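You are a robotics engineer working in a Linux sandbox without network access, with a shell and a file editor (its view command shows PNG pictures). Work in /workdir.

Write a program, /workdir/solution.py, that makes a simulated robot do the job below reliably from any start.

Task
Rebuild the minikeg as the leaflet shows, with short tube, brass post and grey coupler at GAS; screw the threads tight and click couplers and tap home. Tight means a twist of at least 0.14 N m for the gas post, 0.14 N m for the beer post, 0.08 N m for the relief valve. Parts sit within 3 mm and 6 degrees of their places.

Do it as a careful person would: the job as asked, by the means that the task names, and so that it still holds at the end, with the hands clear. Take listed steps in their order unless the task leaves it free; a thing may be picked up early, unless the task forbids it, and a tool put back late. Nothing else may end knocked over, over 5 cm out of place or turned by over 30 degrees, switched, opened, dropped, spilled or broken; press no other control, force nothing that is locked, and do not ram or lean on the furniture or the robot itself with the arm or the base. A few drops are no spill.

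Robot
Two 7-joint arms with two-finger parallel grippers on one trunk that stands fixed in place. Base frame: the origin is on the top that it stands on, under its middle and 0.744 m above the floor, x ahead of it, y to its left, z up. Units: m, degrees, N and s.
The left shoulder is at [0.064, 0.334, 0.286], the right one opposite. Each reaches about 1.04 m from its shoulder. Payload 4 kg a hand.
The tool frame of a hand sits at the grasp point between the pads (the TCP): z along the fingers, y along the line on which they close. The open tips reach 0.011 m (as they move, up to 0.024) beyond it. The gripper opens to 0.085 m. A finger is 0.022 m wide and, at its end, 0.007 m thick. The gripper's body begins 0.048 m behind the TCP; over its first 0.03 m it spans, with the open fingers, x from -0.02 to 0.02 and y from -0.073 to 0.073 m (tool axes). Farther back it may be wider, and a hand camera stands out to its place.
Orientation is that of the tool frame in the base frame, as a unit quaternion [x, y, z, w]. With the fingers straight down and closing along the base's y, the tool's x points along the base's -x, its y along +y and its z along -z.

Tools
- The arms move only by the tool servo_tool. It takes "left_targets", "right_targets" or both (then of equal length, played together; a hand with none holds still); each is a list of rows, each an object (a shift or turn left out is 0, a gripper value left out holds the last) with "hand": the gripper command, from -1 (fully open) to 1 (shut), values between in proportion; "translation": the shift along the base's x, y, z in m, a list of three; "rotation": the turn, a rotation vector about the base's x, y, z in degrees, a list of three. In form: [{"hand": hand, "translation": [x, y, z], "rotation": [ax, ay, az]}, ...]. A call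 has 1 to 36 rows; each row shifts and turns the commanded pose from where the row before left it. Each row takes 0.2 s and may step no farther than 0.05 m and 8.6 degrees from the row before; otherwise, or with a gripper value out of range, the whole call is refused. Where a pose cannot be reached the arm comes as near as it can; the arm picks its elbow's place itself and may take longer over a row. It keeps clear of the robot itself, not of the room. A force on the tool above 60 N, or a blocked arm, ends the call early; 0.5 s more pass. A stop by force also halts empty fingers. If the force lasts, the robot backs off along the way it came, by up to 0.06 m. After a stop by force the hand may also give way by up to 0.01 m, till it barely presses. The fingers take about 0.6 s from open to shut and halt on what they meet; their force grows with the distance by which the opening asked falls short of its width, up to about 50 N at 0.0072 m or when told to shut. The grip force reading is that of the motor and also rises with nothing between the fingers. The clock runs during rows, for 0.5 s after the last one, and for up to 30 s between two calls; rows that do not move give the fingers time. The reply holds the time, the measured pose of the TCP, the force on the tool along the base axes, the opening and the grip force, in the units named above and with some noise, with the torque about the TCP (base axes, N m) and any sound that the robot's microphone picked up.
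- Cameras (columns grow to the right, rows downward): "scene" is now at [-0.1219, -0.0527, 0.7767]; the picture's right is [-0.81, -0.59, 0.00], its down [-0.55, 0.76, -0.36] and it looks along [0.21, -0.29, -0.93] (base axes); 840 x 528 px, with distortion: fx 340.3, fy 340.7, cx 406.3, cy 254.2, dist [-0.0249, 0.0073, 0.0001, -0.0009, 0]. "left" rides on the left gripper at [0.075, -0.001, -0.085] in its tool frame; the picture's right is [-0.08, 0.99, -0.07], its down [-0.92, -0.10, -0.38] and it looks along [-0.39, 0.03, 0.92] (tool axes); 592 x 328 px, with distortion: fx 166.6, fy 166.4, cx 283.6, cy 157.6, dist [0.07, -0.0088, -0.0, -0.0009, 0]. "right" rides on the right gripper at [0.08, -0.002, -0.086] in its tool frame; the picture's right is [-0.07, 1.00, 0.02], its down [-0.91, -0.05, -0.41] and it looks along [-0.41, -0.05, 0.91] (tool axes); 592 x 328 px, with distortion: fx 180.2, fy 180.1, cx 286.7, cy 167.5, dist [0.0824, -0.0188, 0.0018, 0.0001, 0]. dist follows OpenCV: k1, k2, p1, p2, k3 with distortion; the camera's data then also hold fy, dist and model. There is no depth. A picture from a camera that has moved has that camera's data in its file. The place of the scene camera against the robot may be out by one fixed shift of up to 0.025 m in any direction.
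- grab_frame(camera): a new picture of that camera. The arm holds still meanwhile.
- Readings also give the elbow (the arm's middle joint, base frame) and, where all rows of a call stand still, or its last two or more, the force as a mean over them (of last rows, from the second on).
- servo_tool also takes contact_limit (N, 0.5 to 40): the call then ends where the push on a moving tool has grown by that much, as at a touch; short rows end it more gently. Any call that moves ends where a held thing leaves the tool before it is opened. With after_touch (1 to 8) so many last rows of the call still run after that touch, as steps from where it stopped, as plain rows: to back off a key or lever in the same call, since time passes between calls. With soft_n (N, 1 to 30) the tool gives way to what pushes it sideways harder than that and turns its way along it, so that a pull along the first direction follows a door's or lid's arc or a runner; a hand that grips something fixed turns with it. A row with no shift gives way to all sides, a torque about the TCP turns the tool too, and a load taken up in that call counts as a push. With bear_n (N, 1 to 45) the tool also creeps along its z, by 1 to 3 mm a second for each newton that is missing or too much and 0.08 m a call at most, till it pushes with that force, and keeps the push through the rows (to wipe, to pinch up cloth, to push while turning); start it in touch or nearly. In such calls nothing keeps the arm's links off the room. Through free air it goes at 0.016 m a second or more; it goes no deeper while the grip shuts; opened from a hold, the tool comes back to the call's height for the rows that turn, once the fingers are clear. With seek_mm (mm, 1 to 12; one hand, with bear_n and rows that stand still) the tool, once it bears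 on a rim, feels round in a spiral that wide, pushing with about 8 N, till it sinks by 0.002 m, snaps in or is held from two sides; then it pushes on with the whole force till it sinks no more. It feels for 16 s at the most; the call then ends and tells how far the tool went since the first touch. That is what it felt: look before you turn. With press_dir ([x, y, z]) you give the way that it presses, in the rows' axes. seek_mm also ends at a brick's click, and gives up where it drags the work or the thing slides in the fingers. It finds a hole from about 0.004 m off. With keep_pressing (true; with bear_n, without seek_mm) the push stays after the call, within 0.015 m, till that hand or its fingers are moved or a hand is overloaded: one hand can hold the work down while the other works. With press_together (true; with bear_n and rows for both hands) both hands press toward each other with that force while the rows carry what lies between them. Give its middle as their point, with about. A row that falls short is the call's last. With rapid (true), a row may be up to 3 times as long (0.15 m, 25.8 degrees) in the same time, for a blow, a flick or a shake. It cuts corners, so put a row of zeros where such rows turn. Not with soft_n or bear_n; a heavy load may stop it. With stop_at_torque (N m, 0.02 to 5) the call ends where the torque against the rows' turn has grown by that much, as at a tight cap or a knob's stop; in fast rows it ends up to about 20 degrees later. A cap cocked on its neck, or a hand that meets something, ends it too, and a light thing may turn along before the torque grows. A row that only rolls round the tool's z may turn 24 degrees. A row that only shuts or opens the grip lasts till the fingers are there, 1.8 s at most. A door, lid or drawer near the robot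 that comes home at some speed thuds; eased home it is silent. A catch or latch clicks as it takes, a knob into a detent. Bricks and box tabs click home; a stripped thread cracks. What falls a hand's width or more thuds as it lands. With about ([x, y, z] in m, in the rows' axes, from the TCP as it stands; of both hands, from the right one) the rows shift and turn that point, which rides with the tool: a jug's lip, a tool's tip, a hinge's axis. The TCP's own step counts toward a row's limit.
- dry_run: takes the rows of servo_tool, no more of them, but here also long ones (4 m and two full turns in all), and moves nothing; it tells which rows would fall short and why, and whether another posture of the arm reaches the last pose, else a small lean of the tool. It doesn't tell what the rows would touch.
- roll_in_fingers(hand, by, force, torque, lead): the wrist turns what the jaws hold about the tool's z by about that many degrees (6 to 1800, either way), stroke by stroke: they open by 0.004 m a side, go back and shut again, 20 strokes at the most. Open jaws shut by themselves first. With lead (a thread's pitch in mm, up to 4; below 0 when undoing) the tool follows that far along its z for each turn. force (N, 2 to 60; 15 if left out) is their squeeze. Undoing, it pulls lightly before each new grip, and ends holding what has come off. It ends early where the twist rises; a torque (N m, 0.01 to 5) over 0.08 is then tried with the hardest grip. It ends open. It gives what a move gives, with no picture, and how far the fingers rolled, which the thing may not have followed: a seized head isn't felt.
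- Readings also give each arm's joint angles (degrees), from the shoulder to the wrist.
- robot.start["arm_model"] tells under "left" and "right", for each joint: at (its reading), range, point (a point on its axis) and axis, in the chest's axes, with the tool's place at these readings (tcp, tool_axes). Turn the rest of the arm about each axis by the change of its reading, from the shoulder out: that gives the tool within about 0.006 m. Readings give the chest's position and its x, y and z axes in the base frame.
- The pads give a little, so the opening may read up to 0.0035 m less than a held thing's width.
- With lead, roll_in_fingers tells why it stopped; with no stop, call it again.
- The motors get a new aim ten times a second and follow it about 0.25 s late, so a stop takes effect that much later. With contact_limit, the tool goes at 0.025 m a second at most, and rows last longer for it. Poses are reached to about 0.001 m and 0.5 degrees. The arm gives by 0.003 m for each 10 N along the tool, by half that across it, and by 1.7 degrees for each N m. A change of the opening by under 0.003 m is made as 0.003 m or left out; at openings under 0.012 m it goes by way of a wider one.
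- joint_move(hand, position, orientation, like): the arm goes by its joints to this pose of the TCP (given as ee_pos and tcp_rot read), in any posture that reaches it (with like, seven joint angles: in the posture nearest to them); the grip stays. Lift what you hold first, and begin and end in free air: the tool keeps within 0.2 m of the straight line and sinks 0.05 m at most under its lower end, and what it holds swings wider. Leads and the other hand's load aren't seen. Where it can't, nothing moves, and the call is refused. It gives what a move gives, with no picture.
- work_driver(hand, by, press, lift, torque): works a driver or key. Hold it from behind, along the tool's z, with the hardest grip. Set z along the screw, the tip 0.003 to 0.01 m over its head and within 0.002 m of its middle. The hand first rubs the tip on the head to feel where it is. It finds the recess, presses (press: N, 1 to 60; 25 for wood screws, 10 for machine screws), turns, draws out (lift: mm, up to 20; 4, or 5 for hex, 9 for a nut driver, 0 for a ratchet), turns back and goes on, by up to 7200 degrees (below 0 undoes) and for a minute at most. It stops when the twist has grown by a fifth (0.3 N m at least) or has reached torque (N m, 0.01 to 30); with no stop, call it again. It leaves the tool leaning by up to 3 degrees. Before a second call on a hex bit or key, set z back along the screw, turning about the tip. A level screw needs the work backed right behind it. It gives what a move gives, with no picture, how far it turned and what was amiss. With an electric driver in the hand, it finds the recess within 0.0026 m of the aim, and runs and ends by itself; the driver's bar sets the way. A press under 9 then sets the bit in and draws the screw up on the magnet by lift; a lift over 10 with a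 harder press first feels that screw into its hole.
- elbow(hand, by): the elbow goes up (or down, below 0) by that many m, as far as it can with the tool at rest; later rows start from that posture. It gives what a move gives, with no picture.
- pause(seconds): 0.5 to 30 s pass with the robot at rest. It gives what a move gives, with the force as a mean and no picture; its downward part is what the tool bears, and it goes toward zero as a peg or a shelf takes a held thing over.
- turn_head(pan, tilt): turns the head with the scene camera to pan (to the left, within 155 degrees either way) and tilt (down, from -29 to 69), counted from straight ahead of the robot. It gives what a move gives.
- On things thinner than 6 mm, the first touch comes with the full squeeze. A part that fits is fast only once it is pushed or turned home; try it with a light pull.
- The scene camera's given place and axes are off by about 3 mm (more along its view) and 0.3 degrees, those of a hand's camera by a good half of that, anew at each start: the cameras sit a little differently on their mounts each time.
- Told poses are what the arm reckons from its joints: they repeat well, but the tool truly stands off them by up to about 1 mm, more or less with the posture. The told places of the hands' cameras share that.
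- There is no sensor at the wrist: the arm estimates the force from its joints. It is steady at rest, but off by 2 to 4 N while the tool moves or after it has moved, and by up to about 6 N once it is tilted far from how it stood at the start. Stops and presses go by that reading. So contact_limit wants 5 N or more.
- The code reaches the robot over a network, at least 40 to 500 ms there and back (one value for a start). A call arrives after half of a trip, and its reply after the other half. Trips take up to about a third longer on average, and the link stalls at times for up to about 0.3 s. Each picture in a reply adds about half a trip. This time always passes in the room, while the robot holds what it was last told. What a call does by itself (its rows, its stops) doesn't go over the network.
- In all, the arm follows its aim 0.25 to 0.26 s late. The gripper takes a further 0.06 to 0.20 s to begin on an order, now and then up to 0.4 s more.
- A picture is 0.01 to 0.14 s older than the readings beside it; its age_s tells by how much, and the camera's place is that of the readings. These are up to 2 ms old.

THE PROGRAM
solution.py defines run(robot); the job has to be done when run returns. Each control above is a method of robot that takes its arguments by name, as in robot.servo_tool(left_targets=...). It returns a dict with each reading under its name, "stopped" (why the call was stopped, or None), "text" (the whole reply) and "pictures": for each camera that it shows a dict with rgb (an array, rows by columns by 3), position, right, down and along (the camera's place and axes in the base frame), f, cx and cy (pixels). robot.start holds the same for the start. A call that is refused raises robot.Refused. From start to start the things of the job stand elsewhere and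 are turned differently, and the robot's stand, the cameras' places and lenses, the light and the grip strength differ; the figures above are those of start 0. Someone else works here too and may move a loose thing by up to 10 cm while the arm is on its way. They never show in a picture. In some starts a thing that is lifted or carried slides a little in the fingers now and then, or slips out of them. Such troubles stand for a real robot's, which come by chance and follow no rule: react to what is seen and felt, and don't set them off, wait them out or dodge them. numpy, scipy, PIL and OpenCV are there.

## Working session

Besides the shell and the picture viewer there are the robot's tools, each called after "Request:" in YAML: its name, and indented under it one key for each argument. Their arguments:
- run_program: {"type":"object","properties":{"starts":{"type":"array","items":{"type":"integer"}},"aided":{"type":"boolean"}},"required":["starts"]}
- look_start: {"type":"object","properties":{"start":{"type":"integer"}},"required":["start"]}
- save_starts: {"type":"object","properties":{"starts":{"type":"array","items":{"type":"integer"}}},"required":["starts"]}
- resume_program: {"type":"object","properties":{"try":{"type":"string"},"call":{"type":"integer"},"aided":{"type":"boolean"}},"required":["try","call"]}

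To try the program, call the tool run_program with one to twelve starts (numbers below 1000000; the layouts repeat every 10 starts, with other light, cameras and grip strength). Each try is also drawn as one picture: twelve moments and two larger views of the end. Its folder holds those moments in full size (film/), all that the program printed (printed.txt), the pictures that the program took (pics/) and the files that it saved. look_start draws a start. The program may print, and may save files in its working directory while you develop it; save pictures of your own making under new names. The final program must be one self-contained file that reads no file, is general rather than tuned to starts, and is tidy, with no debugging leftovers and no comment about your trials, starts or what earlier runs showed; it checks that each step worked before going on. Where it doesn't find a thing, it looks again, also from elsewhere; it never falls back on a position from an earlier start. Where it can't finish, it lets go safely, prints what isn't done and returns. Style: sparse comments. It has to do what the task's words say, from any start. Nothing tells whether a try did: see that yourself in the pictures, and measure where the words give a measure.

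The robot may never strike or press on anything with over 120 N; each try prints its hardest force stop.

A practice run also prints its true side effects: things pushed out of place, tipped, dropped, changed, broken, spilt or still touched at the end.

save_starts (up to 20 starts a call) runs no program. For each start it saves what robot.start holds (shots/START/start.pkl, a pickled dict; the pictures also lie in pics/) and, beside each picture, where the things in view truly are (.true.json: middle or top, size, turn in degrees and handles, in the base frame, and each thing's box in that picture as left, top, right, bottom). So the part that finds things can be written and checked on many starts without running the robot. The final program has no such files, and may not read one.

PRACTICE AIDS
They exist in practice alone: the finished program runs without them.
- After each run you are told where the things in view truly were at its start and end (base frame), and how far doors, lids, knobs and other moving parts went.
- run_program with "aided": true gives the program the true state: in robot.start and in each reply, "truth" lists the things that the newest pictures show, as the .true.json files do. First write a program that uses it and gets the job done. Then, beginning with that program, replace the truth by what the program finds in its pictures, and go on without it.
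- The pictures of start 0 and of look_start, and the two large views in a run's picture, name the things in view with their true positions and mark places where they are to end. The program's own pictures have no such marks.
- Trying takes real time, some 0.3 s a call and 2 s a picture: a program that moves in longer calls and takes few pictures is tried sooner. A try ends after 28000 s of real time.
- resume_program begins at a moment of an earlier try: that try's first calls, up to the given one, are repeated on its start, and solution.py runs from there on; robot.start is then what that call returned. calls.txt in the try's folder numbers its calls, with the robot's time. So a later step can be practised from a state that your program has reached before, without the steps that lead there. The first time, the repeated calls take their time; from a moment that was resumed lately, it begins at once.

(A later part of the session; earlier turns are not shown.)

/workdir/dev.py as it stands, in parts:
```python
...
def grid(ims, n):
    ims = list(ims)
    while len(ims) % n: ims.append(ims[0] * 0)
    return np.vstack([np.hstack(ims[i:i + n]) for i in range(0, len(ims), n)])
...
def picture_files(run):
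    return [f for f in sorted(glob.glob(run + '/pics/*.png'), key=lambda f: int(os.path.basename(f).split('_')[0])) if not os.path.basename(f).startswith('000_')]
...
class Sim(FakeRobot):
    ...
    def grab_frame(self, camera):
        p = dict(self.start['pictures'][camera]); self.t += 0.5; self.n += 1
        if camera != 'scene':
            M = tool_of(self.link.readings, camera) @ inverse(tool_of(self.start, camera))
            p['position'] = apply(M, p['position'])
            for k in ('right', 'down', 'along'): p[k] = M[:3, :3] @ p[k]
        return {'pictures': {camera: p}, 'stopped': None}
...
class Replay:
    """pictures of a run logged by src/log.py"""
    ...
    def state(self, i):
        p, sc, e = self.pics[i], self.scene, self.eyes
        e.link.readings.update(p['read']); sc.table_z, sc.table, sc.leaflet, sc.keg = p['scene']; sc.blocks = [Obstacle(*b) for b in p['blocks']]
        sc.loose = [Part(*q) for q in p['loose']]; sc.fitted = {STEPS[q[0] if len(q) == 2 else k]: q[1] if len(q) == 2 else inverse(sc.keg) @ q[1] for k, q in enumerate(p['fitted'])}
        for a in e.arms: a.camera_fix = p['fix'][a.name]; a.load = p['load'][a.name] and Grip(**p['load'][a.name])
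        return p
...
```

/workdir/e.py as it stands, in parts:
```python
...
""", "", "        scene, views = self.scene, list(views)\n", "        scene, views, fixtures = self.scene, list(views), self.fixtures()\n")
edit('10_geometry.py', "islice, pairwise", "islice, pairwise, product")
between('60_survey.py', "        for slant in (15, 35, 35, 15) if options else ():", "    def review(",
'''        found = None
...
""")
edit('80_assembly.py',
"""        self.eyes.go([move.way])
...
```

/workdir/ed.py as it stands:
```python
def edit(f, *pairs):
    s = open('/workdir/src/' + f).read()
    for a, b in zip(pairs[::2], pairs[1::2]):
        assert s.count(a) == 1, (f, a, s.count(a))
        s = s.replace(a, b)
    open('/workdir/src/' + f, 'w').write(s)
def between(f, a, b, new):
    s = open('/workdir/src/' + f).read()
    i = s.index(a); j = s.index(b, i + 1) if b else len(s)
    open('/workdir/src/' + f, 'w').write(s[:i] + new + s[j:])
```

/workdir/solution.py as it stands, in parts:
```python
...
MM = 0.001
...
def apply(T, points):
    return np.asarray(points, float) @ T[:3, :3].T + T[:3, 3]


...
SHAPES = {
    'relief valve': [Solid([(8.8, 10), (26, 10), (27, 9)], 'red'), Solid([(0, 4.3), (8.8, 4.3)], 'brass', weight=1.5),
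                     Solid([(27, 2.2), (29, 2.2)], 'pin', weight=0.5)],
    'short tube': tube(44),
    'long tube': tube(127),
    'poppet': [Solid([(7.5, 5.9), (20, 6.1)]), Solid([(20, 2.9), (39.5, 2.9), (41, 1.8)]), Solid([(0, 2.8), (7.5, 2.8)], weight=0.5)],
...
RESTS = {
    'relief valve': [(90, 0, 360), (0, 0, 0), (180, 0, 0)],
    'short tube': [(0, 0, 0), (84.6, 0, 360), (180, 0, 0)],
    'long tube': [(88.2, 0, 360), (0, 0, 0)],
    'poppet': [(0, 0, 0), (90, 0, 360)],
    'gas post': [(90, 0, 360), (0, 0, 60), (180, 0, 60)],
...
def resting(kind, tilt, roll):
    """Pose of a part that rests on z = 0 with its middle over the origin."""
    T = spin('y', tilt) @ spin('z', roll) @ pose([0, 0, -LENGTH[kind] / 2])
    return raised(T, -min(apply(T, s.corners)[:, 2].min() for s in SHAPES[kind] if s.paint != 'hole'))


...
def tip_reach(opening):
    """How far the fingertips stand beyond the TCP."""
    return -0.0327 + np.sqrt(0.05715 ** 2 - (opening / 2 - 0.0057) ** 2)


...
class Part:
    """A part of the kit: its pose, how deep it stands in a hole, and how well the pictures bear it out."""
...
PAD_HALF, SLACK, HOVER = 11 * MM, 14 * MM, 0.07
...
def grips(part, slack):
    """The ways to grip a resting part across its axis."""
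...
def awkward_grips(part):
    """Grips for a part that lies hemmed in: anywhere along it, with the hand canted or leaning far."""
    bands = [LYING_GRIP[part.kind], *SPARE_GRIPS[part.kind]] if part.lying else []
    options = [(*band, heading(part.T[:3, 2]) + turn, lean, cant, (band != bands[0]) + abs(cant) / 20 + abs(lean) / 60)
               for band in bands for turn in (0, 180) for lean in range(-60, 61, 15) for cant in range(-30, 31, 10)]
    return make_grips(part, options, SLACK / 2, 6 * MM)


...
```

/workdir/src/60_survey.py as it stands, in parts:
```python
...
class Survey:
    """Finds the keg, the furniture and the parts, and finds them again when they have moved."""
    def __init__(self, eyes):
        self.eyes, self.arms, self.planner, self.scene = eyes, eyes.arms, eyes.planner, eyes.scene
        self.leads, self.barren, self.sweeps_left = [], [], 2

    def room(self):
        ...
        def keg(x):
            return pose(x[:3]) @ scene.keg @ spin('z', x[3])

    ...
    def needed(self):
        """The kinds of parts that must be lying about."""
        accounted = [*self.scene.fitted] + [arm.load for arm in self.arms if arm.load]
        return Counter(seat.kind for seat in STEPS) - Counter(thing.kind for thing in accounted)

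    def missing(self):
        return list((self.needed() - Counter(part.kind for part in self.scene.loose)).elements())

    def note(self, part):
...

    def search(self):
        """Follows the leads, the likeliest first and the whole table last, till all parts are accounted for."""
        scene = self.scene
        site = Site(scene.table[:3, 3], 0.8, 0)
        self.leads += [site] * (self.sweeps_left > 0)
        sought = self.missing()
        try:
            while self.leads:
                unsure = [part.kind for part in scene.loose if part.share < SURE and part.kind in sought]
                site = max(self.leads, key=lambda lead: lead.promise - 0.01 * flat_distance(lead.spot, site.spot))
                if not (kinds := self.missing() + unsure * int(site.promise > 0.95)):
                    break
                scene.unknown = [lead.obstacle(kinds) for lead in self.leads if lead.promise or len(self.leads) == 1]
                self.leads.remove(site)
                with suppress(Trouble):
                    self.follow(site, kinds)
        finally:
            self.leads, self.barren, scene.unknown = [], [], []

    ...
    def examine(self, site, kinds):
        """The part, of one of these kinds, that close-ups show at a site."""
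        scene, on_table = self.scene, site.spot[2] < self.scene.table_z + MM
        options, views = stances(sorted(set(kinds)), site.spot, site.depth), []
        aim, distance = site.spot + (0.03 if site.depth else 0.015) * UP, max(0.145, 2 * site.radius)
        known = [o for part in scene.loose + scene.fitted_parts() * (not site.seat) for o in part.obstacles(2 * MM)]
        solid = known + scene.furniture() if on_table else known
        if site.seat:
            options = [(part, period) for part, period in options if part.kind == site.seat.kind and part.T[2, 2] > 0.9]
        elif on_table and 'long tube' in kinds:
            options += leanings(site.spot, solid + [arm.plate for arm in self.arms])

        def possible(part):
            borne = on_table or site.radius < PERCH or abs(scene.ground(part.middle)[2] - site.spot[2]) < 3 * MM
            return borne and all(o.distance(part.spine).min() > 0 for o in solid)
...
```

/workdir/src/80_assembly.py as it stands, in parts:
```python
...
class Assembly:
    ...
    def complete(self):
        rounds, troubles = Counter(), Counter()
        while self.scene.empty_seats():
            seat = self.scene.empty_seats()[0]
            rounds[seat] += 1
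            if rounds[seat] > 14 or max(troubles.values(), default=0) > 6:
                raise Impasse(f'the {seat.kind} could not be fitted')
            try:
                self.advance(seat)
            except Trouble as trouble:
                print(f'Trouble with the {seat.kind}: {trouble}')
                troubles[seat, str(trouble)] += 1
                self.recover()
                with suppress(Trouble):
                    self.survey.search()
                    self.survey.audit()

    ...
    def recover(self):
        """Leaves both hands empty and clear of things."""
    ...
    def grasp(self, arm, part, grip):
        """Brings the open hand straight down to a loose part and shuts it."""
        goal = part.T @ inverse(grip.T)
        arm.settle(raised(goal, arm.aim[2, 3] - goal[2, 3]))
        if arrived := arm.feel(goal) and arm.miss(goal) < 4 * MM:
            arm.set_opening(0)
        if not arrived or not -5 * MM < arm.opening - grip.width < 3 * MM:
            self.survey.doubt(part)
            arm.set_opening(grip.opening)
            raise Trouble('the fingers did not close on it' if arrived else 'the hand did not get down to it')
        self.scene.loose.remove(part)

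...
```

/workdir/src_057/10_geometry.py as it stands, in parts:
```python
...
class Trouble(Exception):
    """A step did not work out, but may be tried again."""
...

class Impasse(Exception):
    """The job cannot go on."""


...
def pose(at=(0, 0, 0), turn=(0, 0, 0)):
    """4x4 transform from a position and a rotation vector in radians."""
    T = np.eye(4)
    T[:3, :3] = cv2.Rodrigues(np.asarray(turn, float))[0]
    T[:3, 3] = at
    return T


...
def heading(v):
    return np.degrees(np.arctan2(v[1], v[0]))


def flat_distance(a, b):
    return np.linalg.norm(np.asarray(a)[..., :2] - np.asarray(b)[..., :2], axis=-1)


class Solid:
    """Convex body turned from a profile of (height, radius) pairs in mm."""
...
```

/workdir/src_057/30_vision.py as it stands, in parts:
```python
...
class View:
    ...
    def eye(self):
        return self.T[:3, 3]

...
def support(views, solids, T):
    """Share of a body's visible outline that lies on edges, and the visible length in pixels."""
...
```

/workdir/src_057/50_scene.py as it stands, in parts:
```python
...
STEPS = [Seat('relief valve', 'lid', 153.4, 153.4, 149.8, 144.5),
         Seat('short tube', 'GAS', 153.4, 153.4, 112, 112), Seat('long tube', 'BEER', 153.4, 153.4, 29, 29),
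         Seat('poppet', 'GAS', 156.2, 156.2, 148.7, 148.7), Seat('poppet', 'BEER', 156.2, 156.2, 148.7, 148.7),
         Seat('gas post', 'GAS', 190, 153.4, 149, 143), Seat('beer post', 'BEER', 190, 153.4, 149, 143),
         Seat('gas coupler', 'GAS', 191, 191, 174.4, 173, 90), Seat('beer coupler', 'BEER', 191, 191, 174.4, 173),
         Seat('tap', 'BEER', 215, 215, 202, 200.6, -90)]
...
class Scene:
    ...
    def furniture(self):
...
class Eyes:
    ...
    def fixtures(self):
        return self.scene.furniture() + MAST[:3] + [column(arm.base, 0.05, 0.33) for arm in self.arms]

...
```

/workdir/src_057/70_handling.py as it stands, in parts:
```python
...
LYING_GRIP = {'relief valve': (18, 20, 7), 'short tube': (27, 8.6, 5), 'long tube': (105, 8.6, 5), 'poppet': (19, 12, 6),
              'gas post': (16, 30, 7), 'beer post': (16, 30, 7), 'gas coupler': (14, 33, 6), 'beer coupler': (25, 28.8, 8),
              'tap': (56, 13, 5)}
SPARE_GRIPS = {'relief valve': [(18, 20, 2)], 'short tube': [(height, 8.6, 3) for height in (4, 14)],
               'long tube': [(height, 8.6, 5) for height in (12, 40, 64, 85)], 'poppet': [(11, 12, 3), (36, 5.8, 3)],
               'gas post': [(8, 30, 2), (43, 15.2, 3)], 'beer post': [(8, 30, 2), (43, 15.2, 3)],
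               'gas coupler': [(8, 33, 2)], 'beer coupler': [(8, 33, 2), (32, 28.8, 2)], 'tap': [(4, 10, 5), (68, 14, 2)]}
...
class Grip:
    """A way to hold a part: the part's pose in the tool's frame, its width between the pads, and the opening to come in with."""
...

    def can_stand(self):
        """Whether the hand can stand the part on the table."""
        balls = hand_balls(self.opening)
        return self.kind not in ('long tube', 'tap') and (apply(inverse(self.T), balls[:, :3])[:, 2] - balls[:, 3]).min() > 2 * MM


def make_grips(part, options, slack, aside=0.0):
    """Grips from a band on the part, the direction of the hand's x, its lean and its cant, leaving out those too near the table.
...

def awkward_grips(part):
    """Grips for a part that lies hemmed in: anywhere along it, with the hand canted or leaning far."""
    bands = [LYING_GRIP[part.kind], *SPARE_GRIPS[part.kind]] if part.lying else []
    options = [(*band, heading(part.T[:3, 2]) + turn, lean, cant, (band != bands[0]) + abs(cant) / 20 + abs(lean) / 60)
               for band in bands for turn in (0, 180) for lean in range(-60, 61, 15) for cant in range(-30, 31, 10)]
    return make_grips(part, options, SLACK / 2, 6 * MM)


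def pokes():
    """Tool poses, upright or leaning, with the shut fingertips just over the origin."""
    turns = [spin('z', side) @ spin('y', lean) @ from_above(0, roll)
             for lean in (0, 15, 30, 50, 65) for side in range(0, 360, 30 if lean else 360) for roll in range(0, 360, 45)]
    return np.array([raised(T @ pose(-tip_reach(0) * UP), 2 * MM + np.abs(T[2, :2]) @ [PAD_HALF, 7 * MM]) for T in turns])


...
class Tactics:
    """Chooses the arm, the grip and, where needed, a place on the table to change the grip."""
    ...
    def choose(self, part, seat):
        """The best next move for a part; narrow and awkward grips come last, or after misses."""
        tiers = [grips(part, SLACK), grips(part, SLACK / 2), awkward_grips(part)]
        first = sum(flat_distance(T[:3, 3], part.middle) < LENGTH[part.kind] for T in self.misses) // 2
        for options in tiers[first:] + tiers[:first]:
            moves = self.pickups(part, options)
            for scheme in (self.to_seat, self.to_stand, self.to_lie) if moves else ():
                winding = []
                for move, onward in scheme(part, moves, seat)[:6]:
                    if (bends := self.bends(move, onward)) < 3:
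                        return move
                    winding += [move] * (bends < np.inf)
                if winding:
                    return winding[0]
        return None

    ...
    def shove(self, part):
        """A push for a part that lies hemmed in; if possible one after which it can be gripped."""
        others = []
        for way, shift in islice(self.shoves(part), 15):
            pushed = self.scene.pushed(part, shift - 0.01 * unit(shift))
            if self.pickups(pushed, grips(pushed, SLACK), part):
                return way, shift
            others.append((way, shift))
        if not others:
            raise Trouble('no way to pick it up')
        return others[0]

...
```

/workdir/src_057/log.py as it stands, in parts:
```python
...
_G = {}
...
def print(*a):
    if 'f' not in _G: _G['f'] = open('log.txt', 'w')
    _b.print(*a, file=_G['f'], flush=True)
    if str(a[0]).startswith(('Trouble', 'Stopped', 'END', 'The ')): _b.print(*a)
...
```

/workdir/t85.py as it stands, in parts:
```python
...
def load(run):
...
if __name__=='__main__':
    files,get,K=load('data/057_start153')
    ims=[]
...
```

View /workdir/v/t85.png

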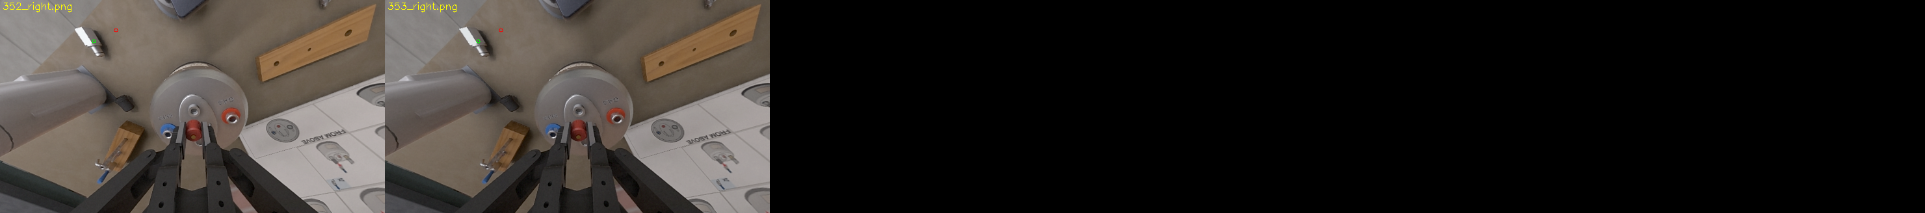

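View /workdir/v/t85b.png

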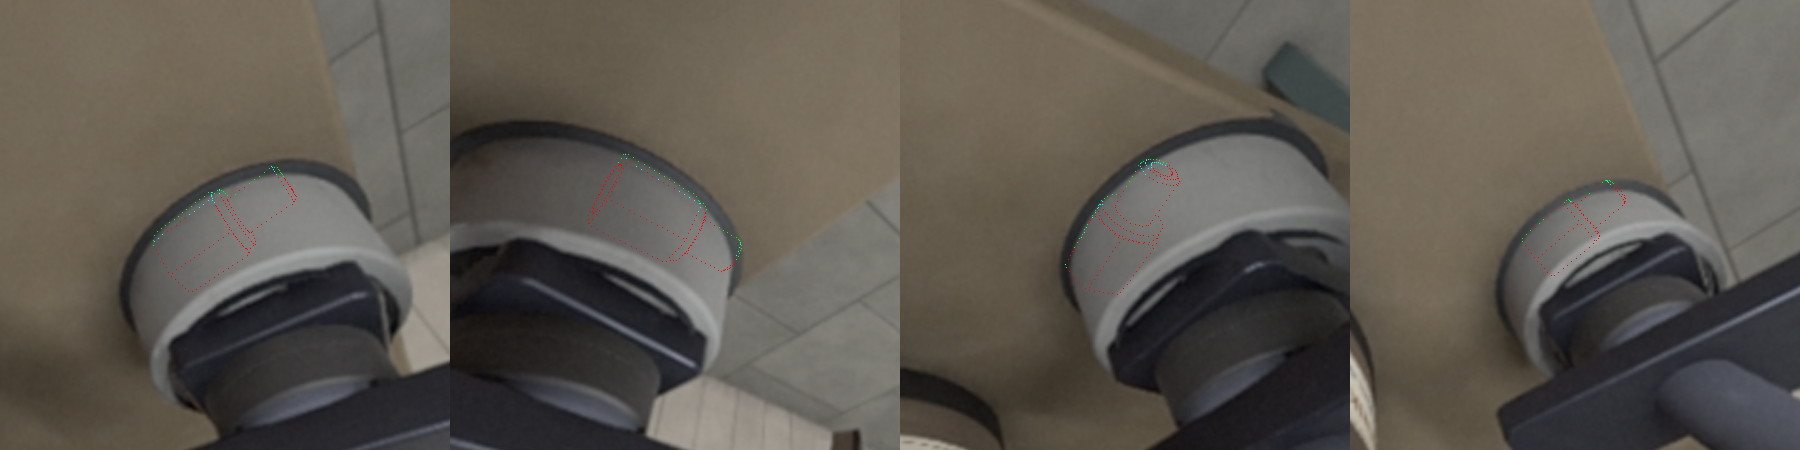

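```bash
cd /workdir && grep -n "MAST" src/[1-9]*.py; cat t43.py; cat > t86.py <<'E'
from t85 import *
files,get,K=load('data/057_start153')
V=[get(n,0.02) for n in (596,599,603,609,614,619,622)]
for v in V: v.usable[3:-3,3:-3]=1
for z in (0,3):
    print(z,[(r,round(support(V,[Solid([(z-0.1,r),(z,r)],sides=48)],np.eye(4))[0],2)) for r in range(50,64)])
for run in ('data/054_start146','data/057_start156'):
    files,get,K=load(run); ims=[]
    print(' '.join(os.path.basename(f)[:5] for f in files))
    for f in files:
        n=int(os.path.basename(f).split('_')[0])
        if 395<n<530:
            im=cv2.imread(f); im=(255*(im/255.)**0.7).astype(np.uint8)[:, 130:460].copy()
            cv2.putText(im,os.path.basename(f),(3,14),0,0.5,(0,255,255),1); ims.append(cv2.resize(im,None,fx=0.8,fy=0.8))
    cv2.imwrite(f'v/t86_{run[-3:]}.png',grid(ims[:28],7))
E
python3 t86.py
```

```text
src/40_motion.py:94:MAST = [column([0, 0, 0], 0.055, 0.12), Obstacle(pose([-0.005, 0, 0.14]), np.array([0.075, 0.04, 0.08])),
src/40_motion.py:346:        for obstacle in [*self.scene.obstacles(skip), *MAST, *more]:
src/50_scene.py:172:        view.mask(MAST[:3] + [o for arm in self.arms for o in arm.limbs()], 0)
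src/50_scene.py:179:        robot = finger_boxes(arm.tool, arm.opening) + arm.limbs()[:2] + self.planner.other(arm).limbs() + MAST[:3]
src/50_scene.py:201:        return self.scene.furniture() + MAST[:3] + [column(arm.base, 0.05, 0.33) for arm in self.arms]
src/70_handling.py:169:        things = self.scene.obstacles([part]) + MAST + [column(arm.base, 0.2, 0.3) for arm in self.arms]
src/70_handling.py:216:        things = self.scene.obstacles([part]) + MAST + [arm.plate for arm in self.arms]
from t40 import *
import dev
# regression: the logged examine calls, through the present Survey.examine
class More(Exception): pass
LAST={}
_rec=dev.recognise
def rec(*a):
    G=_rec(*a); LAST['g']=G[0] if G else None; return G
dev.recognise=rec
def desc(g,truth):
    if g is None: return 'None'
    ts=[t for t in truth if KIND.get(t['name'],t['name'])==g.kind]
    c=apply(g.T,[{'gas coupler':0.0095,'tap':0.02}.get(g.kind,0),0,LENGTH[g.kind]/2]); t=min(ts,key=lambda t:np.linalg.norm(t['centre']-c),default=None)
    e=np.linalg.norm(t['centre']-c)*1000 if t else 999
    return f"{g.kind} {g.share:.2f} {g.evidence:.0f} err {e:.0f} tilt {t and t['tilt']}/{degrees_between(g.T[:3,2],UP):.0f}"+' FALSE'*int(e>6)
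for name in sys.argv[1:]:
    name,*lim=name.split(':'); run='/workdir/data/'+name; R=Replay(run); E=exams(run); sv=Survey(R.eyes)
    for e,n in zip(E,E[1:]+[(9999,)]):
        first,spot,depth,promise,old=e
        if lim and not int(lim[0])<=first<=int(lim[1]): continue
        idx=[i for i in range(first,min(first+4,n[0],len(R.pics))) if R.pics[i]['tag'].endswith('examine')]
        if len(idx)<2 or depth: continue
        R.state(idx[0]); sc=R.scene; h=spot[2]-sc.table_z
        if h>.145: continue
        radius=.02 if promise==2 else .028 if h<.002 else .085 if h>.1 else .095
        if h<.002: spot[2]=sc.table_z
        kinds=sv.missing()+[p.kind for p in sc.loose if not p.buried and promise==1.15]
        it=iter(idx)
        def look(point,*a,**k):
            i=next(it,None)
            if i is None: raise More()
            return R.view(i,point[2])
        R.eyes.look=look; LAST['g']=None; truth=sum((R.pics[i]['truth'] or [] for i in idx[-2:]),[]); t0=time.time()
        try: g=sv.examine(Site(spot,radius,promise),kinds); new=desc(g,truth) if g else 'None ('+desc(LAST['g'],truth)+')'
        except More: new='more ('+desc(LAST['g'],truth)+')'
        near=[t['name'] for t in truth if flat_distance(t['centre'],spot)<radius+.005 and abs(t['foot_top_z'][0]-spot[2])<.01 and KIND.get(t['name'],t['name']) in kinds]
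        old=re.sub(r'\[.*?\]','',old[11:]).replace('true-mine','')
        print(name[-2:],first,len(idx),f'h{h*1000:.0f}',set(near) or '','|',' '.join(old.split()),'|',new,f'{time.time()-t0:.0f}s',flush=True)
0 [(50, np.float64(0.47)), (51, np.float64(0.2)), (52, np.float64(0.09)), (53, np.float64(0.11)), (54, np.float64(0.34)), (55, np.float64(0.6)), (56, np.float64(0.38)), (57, np.float64(0.14)), (58, np.float64(0.08)), (59, np.float64(0.07)), (60, np.float64(0.08)), (61, np.float64(0.08)), (62, np.float64(0.07)), (63, np.float64(0.07))]
3 [(50, np.float64(0.44)), (51, np.float64(0.52)), (52, np.float64(0.29)), (53, np.float64(0.12)), (54, np.float64(0.17)), (55, np.float64(0.33)), (56, np.float64(0.44)), (57, np.float64(0.38)), (58, np.float64(0.22)), (59, np.float64(0.1)), (60, np.float64(0.07)), (61, np.float64(0.08)), (62, np.float64(0.07)), (63, np.float64(0.06))]
019_l 023_l 026_l 029_l 040_r 044_r 047_r 049_r 065_r 070_r 072_r 080_l 082_l 084_l 089_l 094_l 100_r 104_r 109_r 116_l 120_l 125_l 129_l 134_r 140_l 144_l 146_l 148_l 150_l 153_l 156_l 158_l 162_l 165_l 172_r 175_r 179_r 182_r 186_r 188_r 191_r 193_r 197_r 200_r 204_r 220_r 222_r 227_r 248_r 250_r 253_r 260_r 261_r 301_r 305_r 313_r 314_r 329_r 333_r 341_r 342_r 357_r 360_r 366_r 373_r 374_r 385_r 387_r 392_r 399_r 400_r 412_r 415_r 420_r 431_l 435_l 439_l 441_l 447_l 464_l 467_l 474_r 492_r 499_l 503_l 510_l 511_l 549_l 556_r 575_r 582_l 585_l 592_l 593_l 633_l 639_r 654_r 656_r 660_r 678_r 680_r 684_r 691_r 692_r 711_r 735_r 739_r 756_r 758_r 761_r 769_r 770_r 800_r 804_r 811_r 812_r 831_r 855_r
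020_l 024_l 027_l 030_l 041_r 045_r 048_r 050_r 066_r 069_r 072_r 079_l 082_l 085_l 090_l 096_r 099_r 103_r 106_r 109_r 114_r 118_r 122_r 128_l 132_l 134_l 136_l 139_l 142_l 145_l 148_l 151_l 154_l 161_r 163_r 166_r 170_r 173_r 176_r 178_r 181_r 184_r 186_r 189_r 192_r 199_r 207_r 223_r 225_r 231_r 254_r 256_r 259_r 266_r 267_r 309_r 314_r 321_r 322_r 337_r 341_r 349_r 350_r 365_r 368_r 376_r 377_r 388_r 390_r 394_r 401_r 402_r 414_r 419_r 430_l 433_l 438_l 440_l 449_r 470_l 472_l 477_l 495_l 497_l 500_l 508_l 510_l 545_l 549_l 552_l 569_l 571_l 574_l 582_l 583_l 620_l 626_r 641_r 643_r 648_r 665_r 667_r 671_r 678_r 679_r 720_r 724_r 741_r 743_r 747_r 755_r 756_r 785_r 789_r 796_r 797_r 835_r
```

View /workdir/v/t86_156.png

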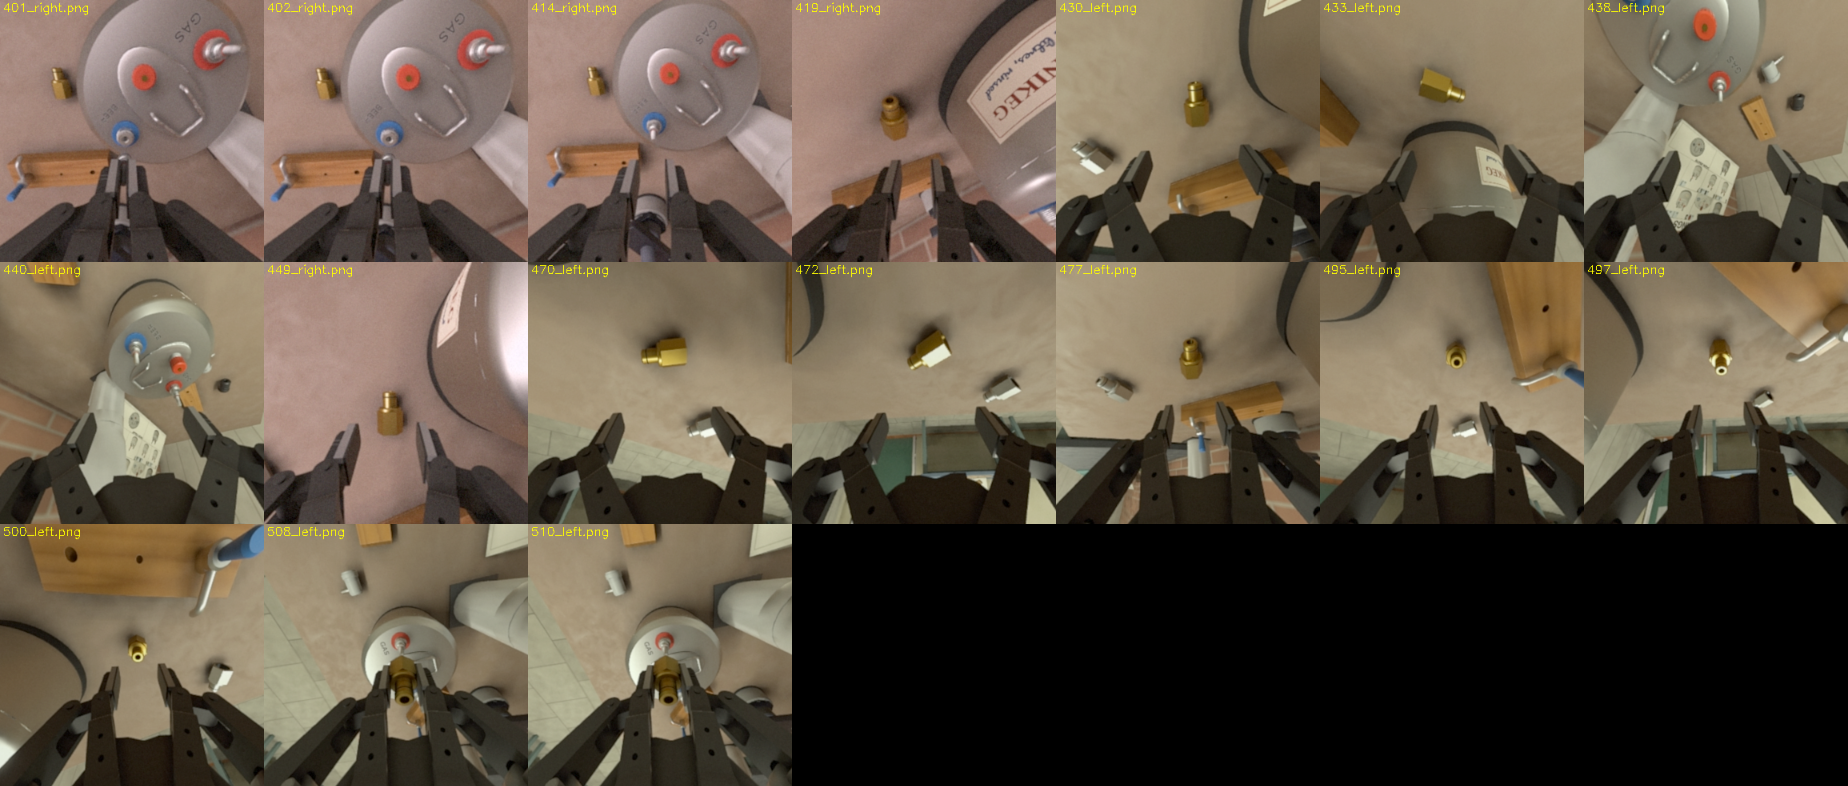

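```bash
cd /workdir && python3 - <<'E'
from dev import *
run='data/057_start156'
F=picture_files(run); k=[i for i,f in enumerate(F) if os.path.basename(f).startswith('419_')][0]
L=open(run+'/calls.txt').read().split('\n'); G=[i for i,l in enumerate(L) if 'grab_frame' in l]
print(len(F),len(G)); print('\n'.join(L[G[k]-2:G[k]+8]))
E
cat > exp_w.py <<'E'
def run(robot):
    def show(r): print({k: r[k] for k in ('right_ee_pos','right_tcp_rot','right_gripper_width','right_finger_force','right_ft_force')})
    show(robot.start)
    r=robot.grab_frame(camera='right'); print([t for t in r['truth'] if t['name']=='gas post'])
    show(robot.pause(seconds=1))
E
cp exp_w.py solution.py
```

```text
120 120
369 779.0 s joint_move
370 780.1 s joint_move
371 780.2 s grab_frame
372 781.2 s servo_tool
373 784.5 s servo_tool
374 785.7 s servo_tool
375 786.9 s servo_tool
376 788.1 s servo_tool
377 790.7 s joint_move
378 793.3 s joint_move
```

Request:
resume_program:
  try: "057_start156"
  call: 374
  aided: true

```text
start 156: the program ran to its end; ended at 788 s after 2 calls; force stops 0; side effects: hb gas post is still touched; picture: runs/059_start156/film.png
truly, at the start (base frame, m): party minikeg middle [0.236, -0.266, 0.073], turned 98.0 degrees; short dip tube middle [0.326, -0.634, 0.017], turned 37.0 degrees; poppet middle [0.448, -0.34, 0.016], turned -17.0 degrees; long dip tube middle [0.171, -0.073, 0.063], turned 169.0 degrees; poppet middle [0.207, -0.022, 0.049], turned -140.0 degrees; gas post middle [0.329, -0.144, 0.008], turned -35.0 degrees; gas coupler middle [0.337, -0.425, 0.008], turned 16.0 degrees; beer post middle [0.418, 0.005, 0.008], turned -36.0 degrees; beer coupler middle [0.368, -0.556, 0.011], turned 72.0 degrees; relief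 valve middle [0.364, -0.503, 0.005], turned -27.0 degrees; keg tap middle [0.259, 0.017, 0.057], turned 55.0 degrees; low oak block middle [0.254, -0.574, 0.005], turned 87.0 degrees; high oak block middle [0.207, -0.022, 0.015], turned 55.0 degrees
truly, at the end (base frame, m): party minikeg middle [0.238, -0.266, 0.073], turned 98.0 degrees; poppet middle [0.229, -0.208, 0.165], turned 9.0 degrees; poppet middle [0.245, -0.324, 0.165], turned 113.0 degrees; gas post middle [0.321, -0.136, 0.009], turned -75.0 degrees; gas coupler middle [0.337, -0.425, 0.008], turned 16.0 degrees; beer post middle [0.418, 0.005, 0.008], turned -36.0 degrees; beer coupler middle [0.368, -0.556, 0.011], turned 72.0 degrees; relief valve middle [0.269, -0.262, 0.155], turned 70.0 degrees; keg tap middle [0.259, 0.017, 0.057], turned 55.0 degrees; high oak block middle [0.207, -0.023, 0.015], turned 55.0 degrees; low oak block middle [0.254, -0.574, 0.005], turned 87.0 degrees
{'right_ee_pos': [0.3541, -0.151, 0.0297], 'right_tcp_rot': [0.892, -0.335, -0.293, 0.082], 'right_gripper_width': 0.0, 'right_finger_force': 39.7, 'right_ft_force': [0.5, 0.6, 0.0]}
[{'name': 'gas post', 'centre': [0.321, -0.136, 0.009], 'size': [0.026, 0.03, 0.048], 'yaw': -74.0, 'tilt': 102, 'foot_top_z': [-0.01, 0.028]}]
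{'right_ee_pos': [0.3542, -0.1509, 0.0298], 'right_tcp_rot': [0.892, -0.335, -0.293, 0.082], 'right_gripper_width': 0.0, 'right_finger_force': 40.8, 'right_ft_force': [0.4, 0.7, -0.1]}
```

```bash
cd /workdir && cp final_057.py solution.py; cat > t87.py <<'E'
from dev import *
def excess(grip):
    x,y,z=np.vstack([apply(grip.T,s.corners) for s in SHAPES[grip.kind] if s.paint!='hole']).T
    m=(np.abs(x)<PAD_HALF)&(z<tip_reach(grip.width))&(z>tip_reach(grip.width)-0.037)
    return (np.abs(y[m]).max(initial=0)-grip.width/2)/MM
for kind in SHAPES:
    tilt,roll,_=[r for r in RESTS[kind] if 60<r[0]<120][0]
    part=Part(kind,resting(kind,tilt,roll))
    for name,G in (('norm',grips(part,SLACK)),('awk',awkward_grips(part))):
        by={}
        for g in G: by.setdefault(round(g.width*1000,1),[]).append(excess(g))
        print(kind,name,{w:(len(e),int((np.array(e)>1.2).sum()),round(max(e),1)) for w,e in by.items()})
E
python3 t87.py; ls data | grep "6$"
```

```text
relief valve norm {20.0: (18, 0, np.float64(-0.0))}
relief valve awk {20.0: (100, 0, np.float64(0.0))}
short tube norm {8.6: (14, 2, np.float64(2.5))}
short tube awk {8.6: (90, 14, np.float64(4.0))}
long tube norm {8.6: (14, 0, np.float64(-4.3))}
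long tube awk {8.6: (194, 2, np.float64(1.4))}
poppet norm {12.0: (10, 0, np.float64(0.1))}
poppet awk {12.0: (60, 0, np.float64(0.1)), 5.8: (42, 8, np.float64(3.0))}
gas post norm {30.0: (18, 0, np.float64(0.0))}
gas post awk {30.0: (132, 0, np.float64(0.0)), 15.2: (102, 44, np.float64(6.5))}
beer post norm {30.0: (18, 0, np.float64(0.0))}
beer post awk {30.0: (132, 0, np.float64(0.0)), 15.2: (102, 44, np.float64(6.5))}
gas coupler norm {33.0: (18, 0, np.float64(0.0))}
gas coupler awk {33.0: (188, 8, np.float64(19.4))}
beer coupler norm {28.8: (18, 4, np.float64(2.0))}
beer coupler awk {28.8: (184, 38, np.float64(2.5)), 33.0: (94, 0, np.float64(0.2))}
tap norm {13.0: (18, 2, np.float64(2.6))}
tap awk {13.0: (78, 12, np.float64(3.4)), 10.0: (86, 42, np.float64(42.0)), 14.0: (74, 0, np.float64(0.0))}
013_start6
016_start36
017_start46
018_start46
020_start46
025_start66
026_start76
028_start86
030_start96
031_start106
040_start116
054_start146
057_start156
```

```bash
cd /workdir && python3 - <<'E'
from ed import *
edit('10_geometry.py', '''class Impasse(Exception):''', '''class Miss(Trouble):
    """The hand could not get hold of a part."""


class Impasse(Exception):''')
edit('60_survey.py',
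 '''        self.leads, self.barren, self.sweeps_left = [], [], 2
''', '''        self.leads, self.barren, self.suspects, self.sweeps_left = [], [], [], 2
''',
 '''        return list((self.needed() - Counter(part.kind for part in self.scene.loose)).elements())
''', '''        return list((self.needed() - Counter(part.kind for part in self.scene.loose)).elements()) + self.suspects
''',
 '''    def search(self):''', '''    def distrust(self, kind):
        """Has the whole table searched for a kind of part, in case something else has been taken for it."""
        self.suspects.append(kind)
        self.sweeps_left += 1

    def search(self):''',
 '''            self.leads, self.barren, scene.unknown = [], [], []''', '''            self.leads, self.barren, self.suspects, scene.unknown = [], [], [], []''',
 '''        solid = known + scene.furniture() if on_table else known''', '''        solid = known + self.eyes.fixtures() if on_table else known''')
edit('70_handling.py',
 '''    def can_stand(self):''', '''    def fouls(self):
        """Whether the pads would meet a wider band of the part."""
        x, y, z = apply(self.T, np.vstack([solid.corners for solid in SHAPES[self.kind]])).T
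        return ((np.abs(x) < PAD_HALF) & (np.abs(y) > self.width / 2 + 2 * MM) & (z < tip_reach(self.width))).any()

    def can_stand(self):''',
 '''    return make_grips(part, options, SLACK / 2, 6 * MM)''', '''    return [grip for grip in make_grips(part, options, SLACK / 2, 6 * MM) if not grip.fouls()]''',
 '''raise Trouble('no way to pick it up')''', '''raise Miss('no way to pick it up')''')
edit('80_assembly.py',
 '''                self.recover()
                with suppress(Trouble):''', '''                if isinstance(trouble, Miss) and troubles[seat, str(trouble)] == 3:
                    self.survey.distrust(seat.kind)
                self.recover()
                with suppress(Trouble):''',
 '''raise Trouble('the fingers did not close on it' if''', '''raise Miss('the fingers did not close on it' if''')
E
./mk.sh
cat > t88.py <<'E'
from dev import *
import time
R=Replay('data/040_start116')
i=[k for k,p in enumerate(R.pics) if len(p['fitted'])==5][0]
for dx in (0,2,4):
  for filt in (0,1):
    R.state(i); sc=R.scene; e=R.eyes
    for a in e.arms: a.load=None; a.aim=a.tool
    sc.keg=sc.keg.copy(); sc.keg[:2,3]=[0.236+dx*MM,-0.266+dx*MM/2]
    part=[p for p in sc.loose if p.kind=='gas post'][0]
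    if not hasattr(Grip,'f0'): Grip.f0=Grip.fouls
    Grip.fouls=Grip.f0 if filt else (lambda s: False)
    t=time.time(); m=Tactics(e.planner).choose(part,STEPS[5])
    print(dx,filt,m and (m.way.arm.name,m.grip.width,m.grip.opening,round(m.grip.slant),round(m.way.goal[2,1],2),m.grip.f0(),'stand' if m.places[0][2,2]>.9 else 'lie'),round(time.time()-t,1))
E
python3 t88.py; cat src/fault.py | head -12; sed -n 60,113p src/log.py | cut -c1-200
```

```text
2461 solution.py
0 0 ('left', 0.03, 0.037, 130, np.float64(0.0), np.False_, 'lie') 1.4
0 1 ('left', 0.03, 0.037, 130, np.float64(0.0), np.False_, 'lie') 1.4
2 0 ('right', 0.0152, 0.0222, 45, np.float64(-0.17), np.False_, 'stand') 3.3
2 1 ('right', 0.0152, 0.0222, 45, np.float64(-0.17), np.False_, 'stand') 4.0
4 0 ('right', 0.0152, 0.0222, 45, np.float64(-0.17), np.False_, 'stand') 3.2
4 1 ('right', 0.0152, 0.0222, 45, np.float64(-0.17), np.False_, 'stand') 3.8


_F = set()
_lu = Assembly.line_up
def _line_up(s, arm, seat):
    r = _lu(s, arm, seat)
    if e := {'relief valve': 2.6, 'gas post': 3.8}.get(seat.kind):
        arm.load = replace(arm.load, T=arm.load.T @ pose(e * MM * UP)); print('FAULT height', e)
    return r
Assembly.line_up = _line_up
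_sc = Assembly.screw
def _screw(s, arm, seat, grip):
def _s0(s, *a): _G['rolled'] = 0; return ''
def _l0(s, arm, *a): _G['L'] = arm.load.T; return ''
_wrap(Survey, 'calibrate', lambda s: '', lambda s, r: _keg(s, s.scene.keg) + ''.join(' ' + _delta(np.eye(4), m.camera_fix) for m in s.arms))
_wrap(Survey, 'touch', None, lambda s, r, tops: f'{r * 1000:.1f} seen {tops[0][2] * 1000:.1f}')
def _yaws(*a):
    L = _G['link']
    if 'truth' not in L.robot.start: return ''
    m = min(_G['eyes'].arms, key=lambda m: flat_distance(m.tool[:3, 3], _G['eyes'].scene.keg[:3, 3]))
    d = {t['name']: t for c in ('scene', m.name) for t in L.robot.grab_frame(camera=c)['truth']}; k = d['party minikeg']
    return 'YAWS ' + ' '.join(f"{n}: {(d[n]['yaw'] - k['yaw'] + 180) % 360 - 180:.0f}/{d[n]['tilt']}" for n in ('relief valve', 'gas post', 'beer post', 'gas coupler', 'keg tap') if n in d and d[n]['c
_wrap(Assembly, 'align', lambda *a: '', _yaws)
_wrap(Assembly, 'point_spout', _yaws, lambda s, r, *a: f'{r} ' + _yaws())
_wrap(Assembly, 'fasten', None, _yaws)
_wrap(Survey, 'search')
_wrap(Survey, 'busy_sites', lambda s, v, a: f'{a.spot * 1000} {a.radius} {s.missing()}', lambda s, r, *a: [round(float(q.promise), 2) for q in r])
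_wrap(Survey, 'examine', _ex0, lambda s, r, *a: r and _part(r))
_wrap(Survey, 'confirm', _c0, lambda s, r, arm, p: f"moved {(p.middle - _G['T']) * 1000} {_against(p.kind, p.T)}")
def _k0(s, v): _G['K'] = s.scene.keg
_sk = Survey.sight_keg
def _sight(s, v):
    K = s.scene.keg; r = _sk(s, v); print('      sight_keg', r, _delta(K, s.scene.keg) + ' %.2f %.0f' % support([v], s.scene.keg_solids(), s.scene.keg)); return r
Survey.sight_keg = _sight
_wrap(Survey, 'sag', None, lambda s, r, arm: '%.1f' % (r * 1000))
_wrap(Survey, 'shows_seated', None, lambda s, r, v, seat: f'{seat.kind} {seat.port} {r}')
_wrap(Survey, 'spout_error', None, lambda s, r, seat: f'{r:.1f} ' + _against(seat.kind, seat.at(s.scene, seat.home)))
_wrap(Survey, 'audit')
_wrap(Survey, 'follow_keg', lambda s: '', lambda s, r: _keg(s, s.scene.keg))
_low = Arm.lower
def _lower(m, *a):
    r = _low(m, *a)
    if m.load and 'insert' in REC['tag']: print('        lower', r, 'foot', (inverse(_G['eyes'].scene.keg) @ m.tool @ m.load.T)[:3, 3] * 1000, 'F', m.reading('ft_force'), 'n', REC['n'])
    return r
Arm.lower = _lower
_ease = Arm.ease_off
def _ease_off(m):
    if 'press' in REC['tag']: print('        pressed give %.1f' % (m.give * 1000), 'z %.1f' % (m.tool[2, 3] * 1000), 'F', m.reading('ft_force'))
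    _ease(m)
Arm.ease_off = _ease_off
_wrap(Assembly, 'insert')
_wrap(Assembly, 'press', lambda s, arm, *a: 'z %.1f' % (arm.tool[2, 3] * 1000))
_wrap(Eyes, 'sweep')
_wrap(Assembly, 'advance', lambda s, seat: f'{seat.kind} {seat.port}')
_wrap(Assembly, 'pick', lambda s, p, m: f'{p.kind} {m.way.arm.name} slant {m.grip.slant:.0f} open {m.grip.opening * 1000:.0f} q {np.degrees(m.way.posture).round()}')
_wrap(Assembly, 'set_down', lambda s, *a: '')
_wrap(Assembly, 'fit', lambda s, *a: '', lambda s, r, arm, seat: _against(seat.kind, seat.at(s.scene, seat.home)))
_wrap(Assembly, 'screw', _s0)
_wrap(Assembly, 'recover', lambda s, *a: '')
_run = run
def run(robot):
    t0 = _time.process_time()
    try: _run(robot)
    except Exception as e: print('CRASH', _tb.format_exc()); _b.print('CRASH', repr(e))
    finally:
        pickle.dump(REC, open('rec.pkl', 'wb')); import resource; print('END t=%.0f calls %d pics %d cpu %.0f rss %.0f' % (_G['link'].readings['clock'], REC['n'], len(REC['pics']), _time.process_time(
```

```bash
cd /workdir && python3 - <<'E'
from ed import *
between('70_handling.py','def awkward_grips','def pokes','''def awkward_grips(part, bands):
    """Grips at these bands of a part that lies hemmed in, with the hand canted or leaning far."""
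    options = [(*band, heading(part.T[:3, 2]) + turn, lean, cant, abs(cant) / 20 + abs(lean) / 60)
               for band in bands if part.lying for turn in (0, 180) for lean in range(-60, 61, 15) for cant in range(-30, 31, 10)]
    return [grip for grip in make_grips(part, options, SLACK / 2, 6 * MM) if not grip.fouls()]


''')
edit('70_handling.py','''        tiers = [grips(part, SLACK), grips(part, SLACK / 2), awkward_grips(part)]
''','''        tiers = [grips(part, SLACK), grips(part, SLACK / 2),
                 awkward_grips(part, [LYING_GRIP[part.kind]]), awkward_grips(part, SPARE_GRIPS[part.kind])]
''')
E
./mk.sh; sed -i 's/for dx in (0,2,4)/for dx in (0,2,4,8,14)/; s/for filt in (0,1)/for filt in (1,)/' t88.py; python3 t88.py
cat > src/phantom.py <<'E'


_room = Survey.room
_examine = Survey.examine
def _ghost(scene):
    return Part('relief valve', pose([0.0, -0.045, scene.table_z]) @ resting('relief valve', 90, 0), 0, 0.54, 50)
def _room2(s):
    _room(s)
    if s.scene.keg[1, 3] > -0.21:
        s.scene.loose = [p for p in s.scene.loose if p.kind != 'relief valve'] + [_ghost(s.scene)]; _G['ghost'] = True
        print('The ghost is set')
def _examine2(s, site, kinds):
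    r = _examine(s, site, kinds)
    return _ghost(s.scene) if _G.get('ghost') and flat_distance(site.spot, [0, -0.045]) < 0.01 and 'relief valve' in kinds else r
Survey.room, Survey.examine = _room2, _examine2
E
./mk.sh src/log.py src/phantom.py
```

```text
2461 solution.py
0 1 ('left', 0.03, 0.037, 130, np.float64(0.0), np.False_, 'lie') 1.4
2 1 ('right', 0.03, 0.037, 30, np.float64(-0.17), np.False_, 'stand') 2.4
4 1 ('right', 0.03, 0.037, 30, np.float64(-0.17), np.False_, 'stand') 2.2
8 1 ('right', 0.03, 0.037, 30, np.float64(-0.17), np.False_, 'stand') 1.9
14 1 ('right', 0.03, 0.037, 90, np.float64(-0.34), np.False_, 'lie') 2.7
2589 solution.py
```

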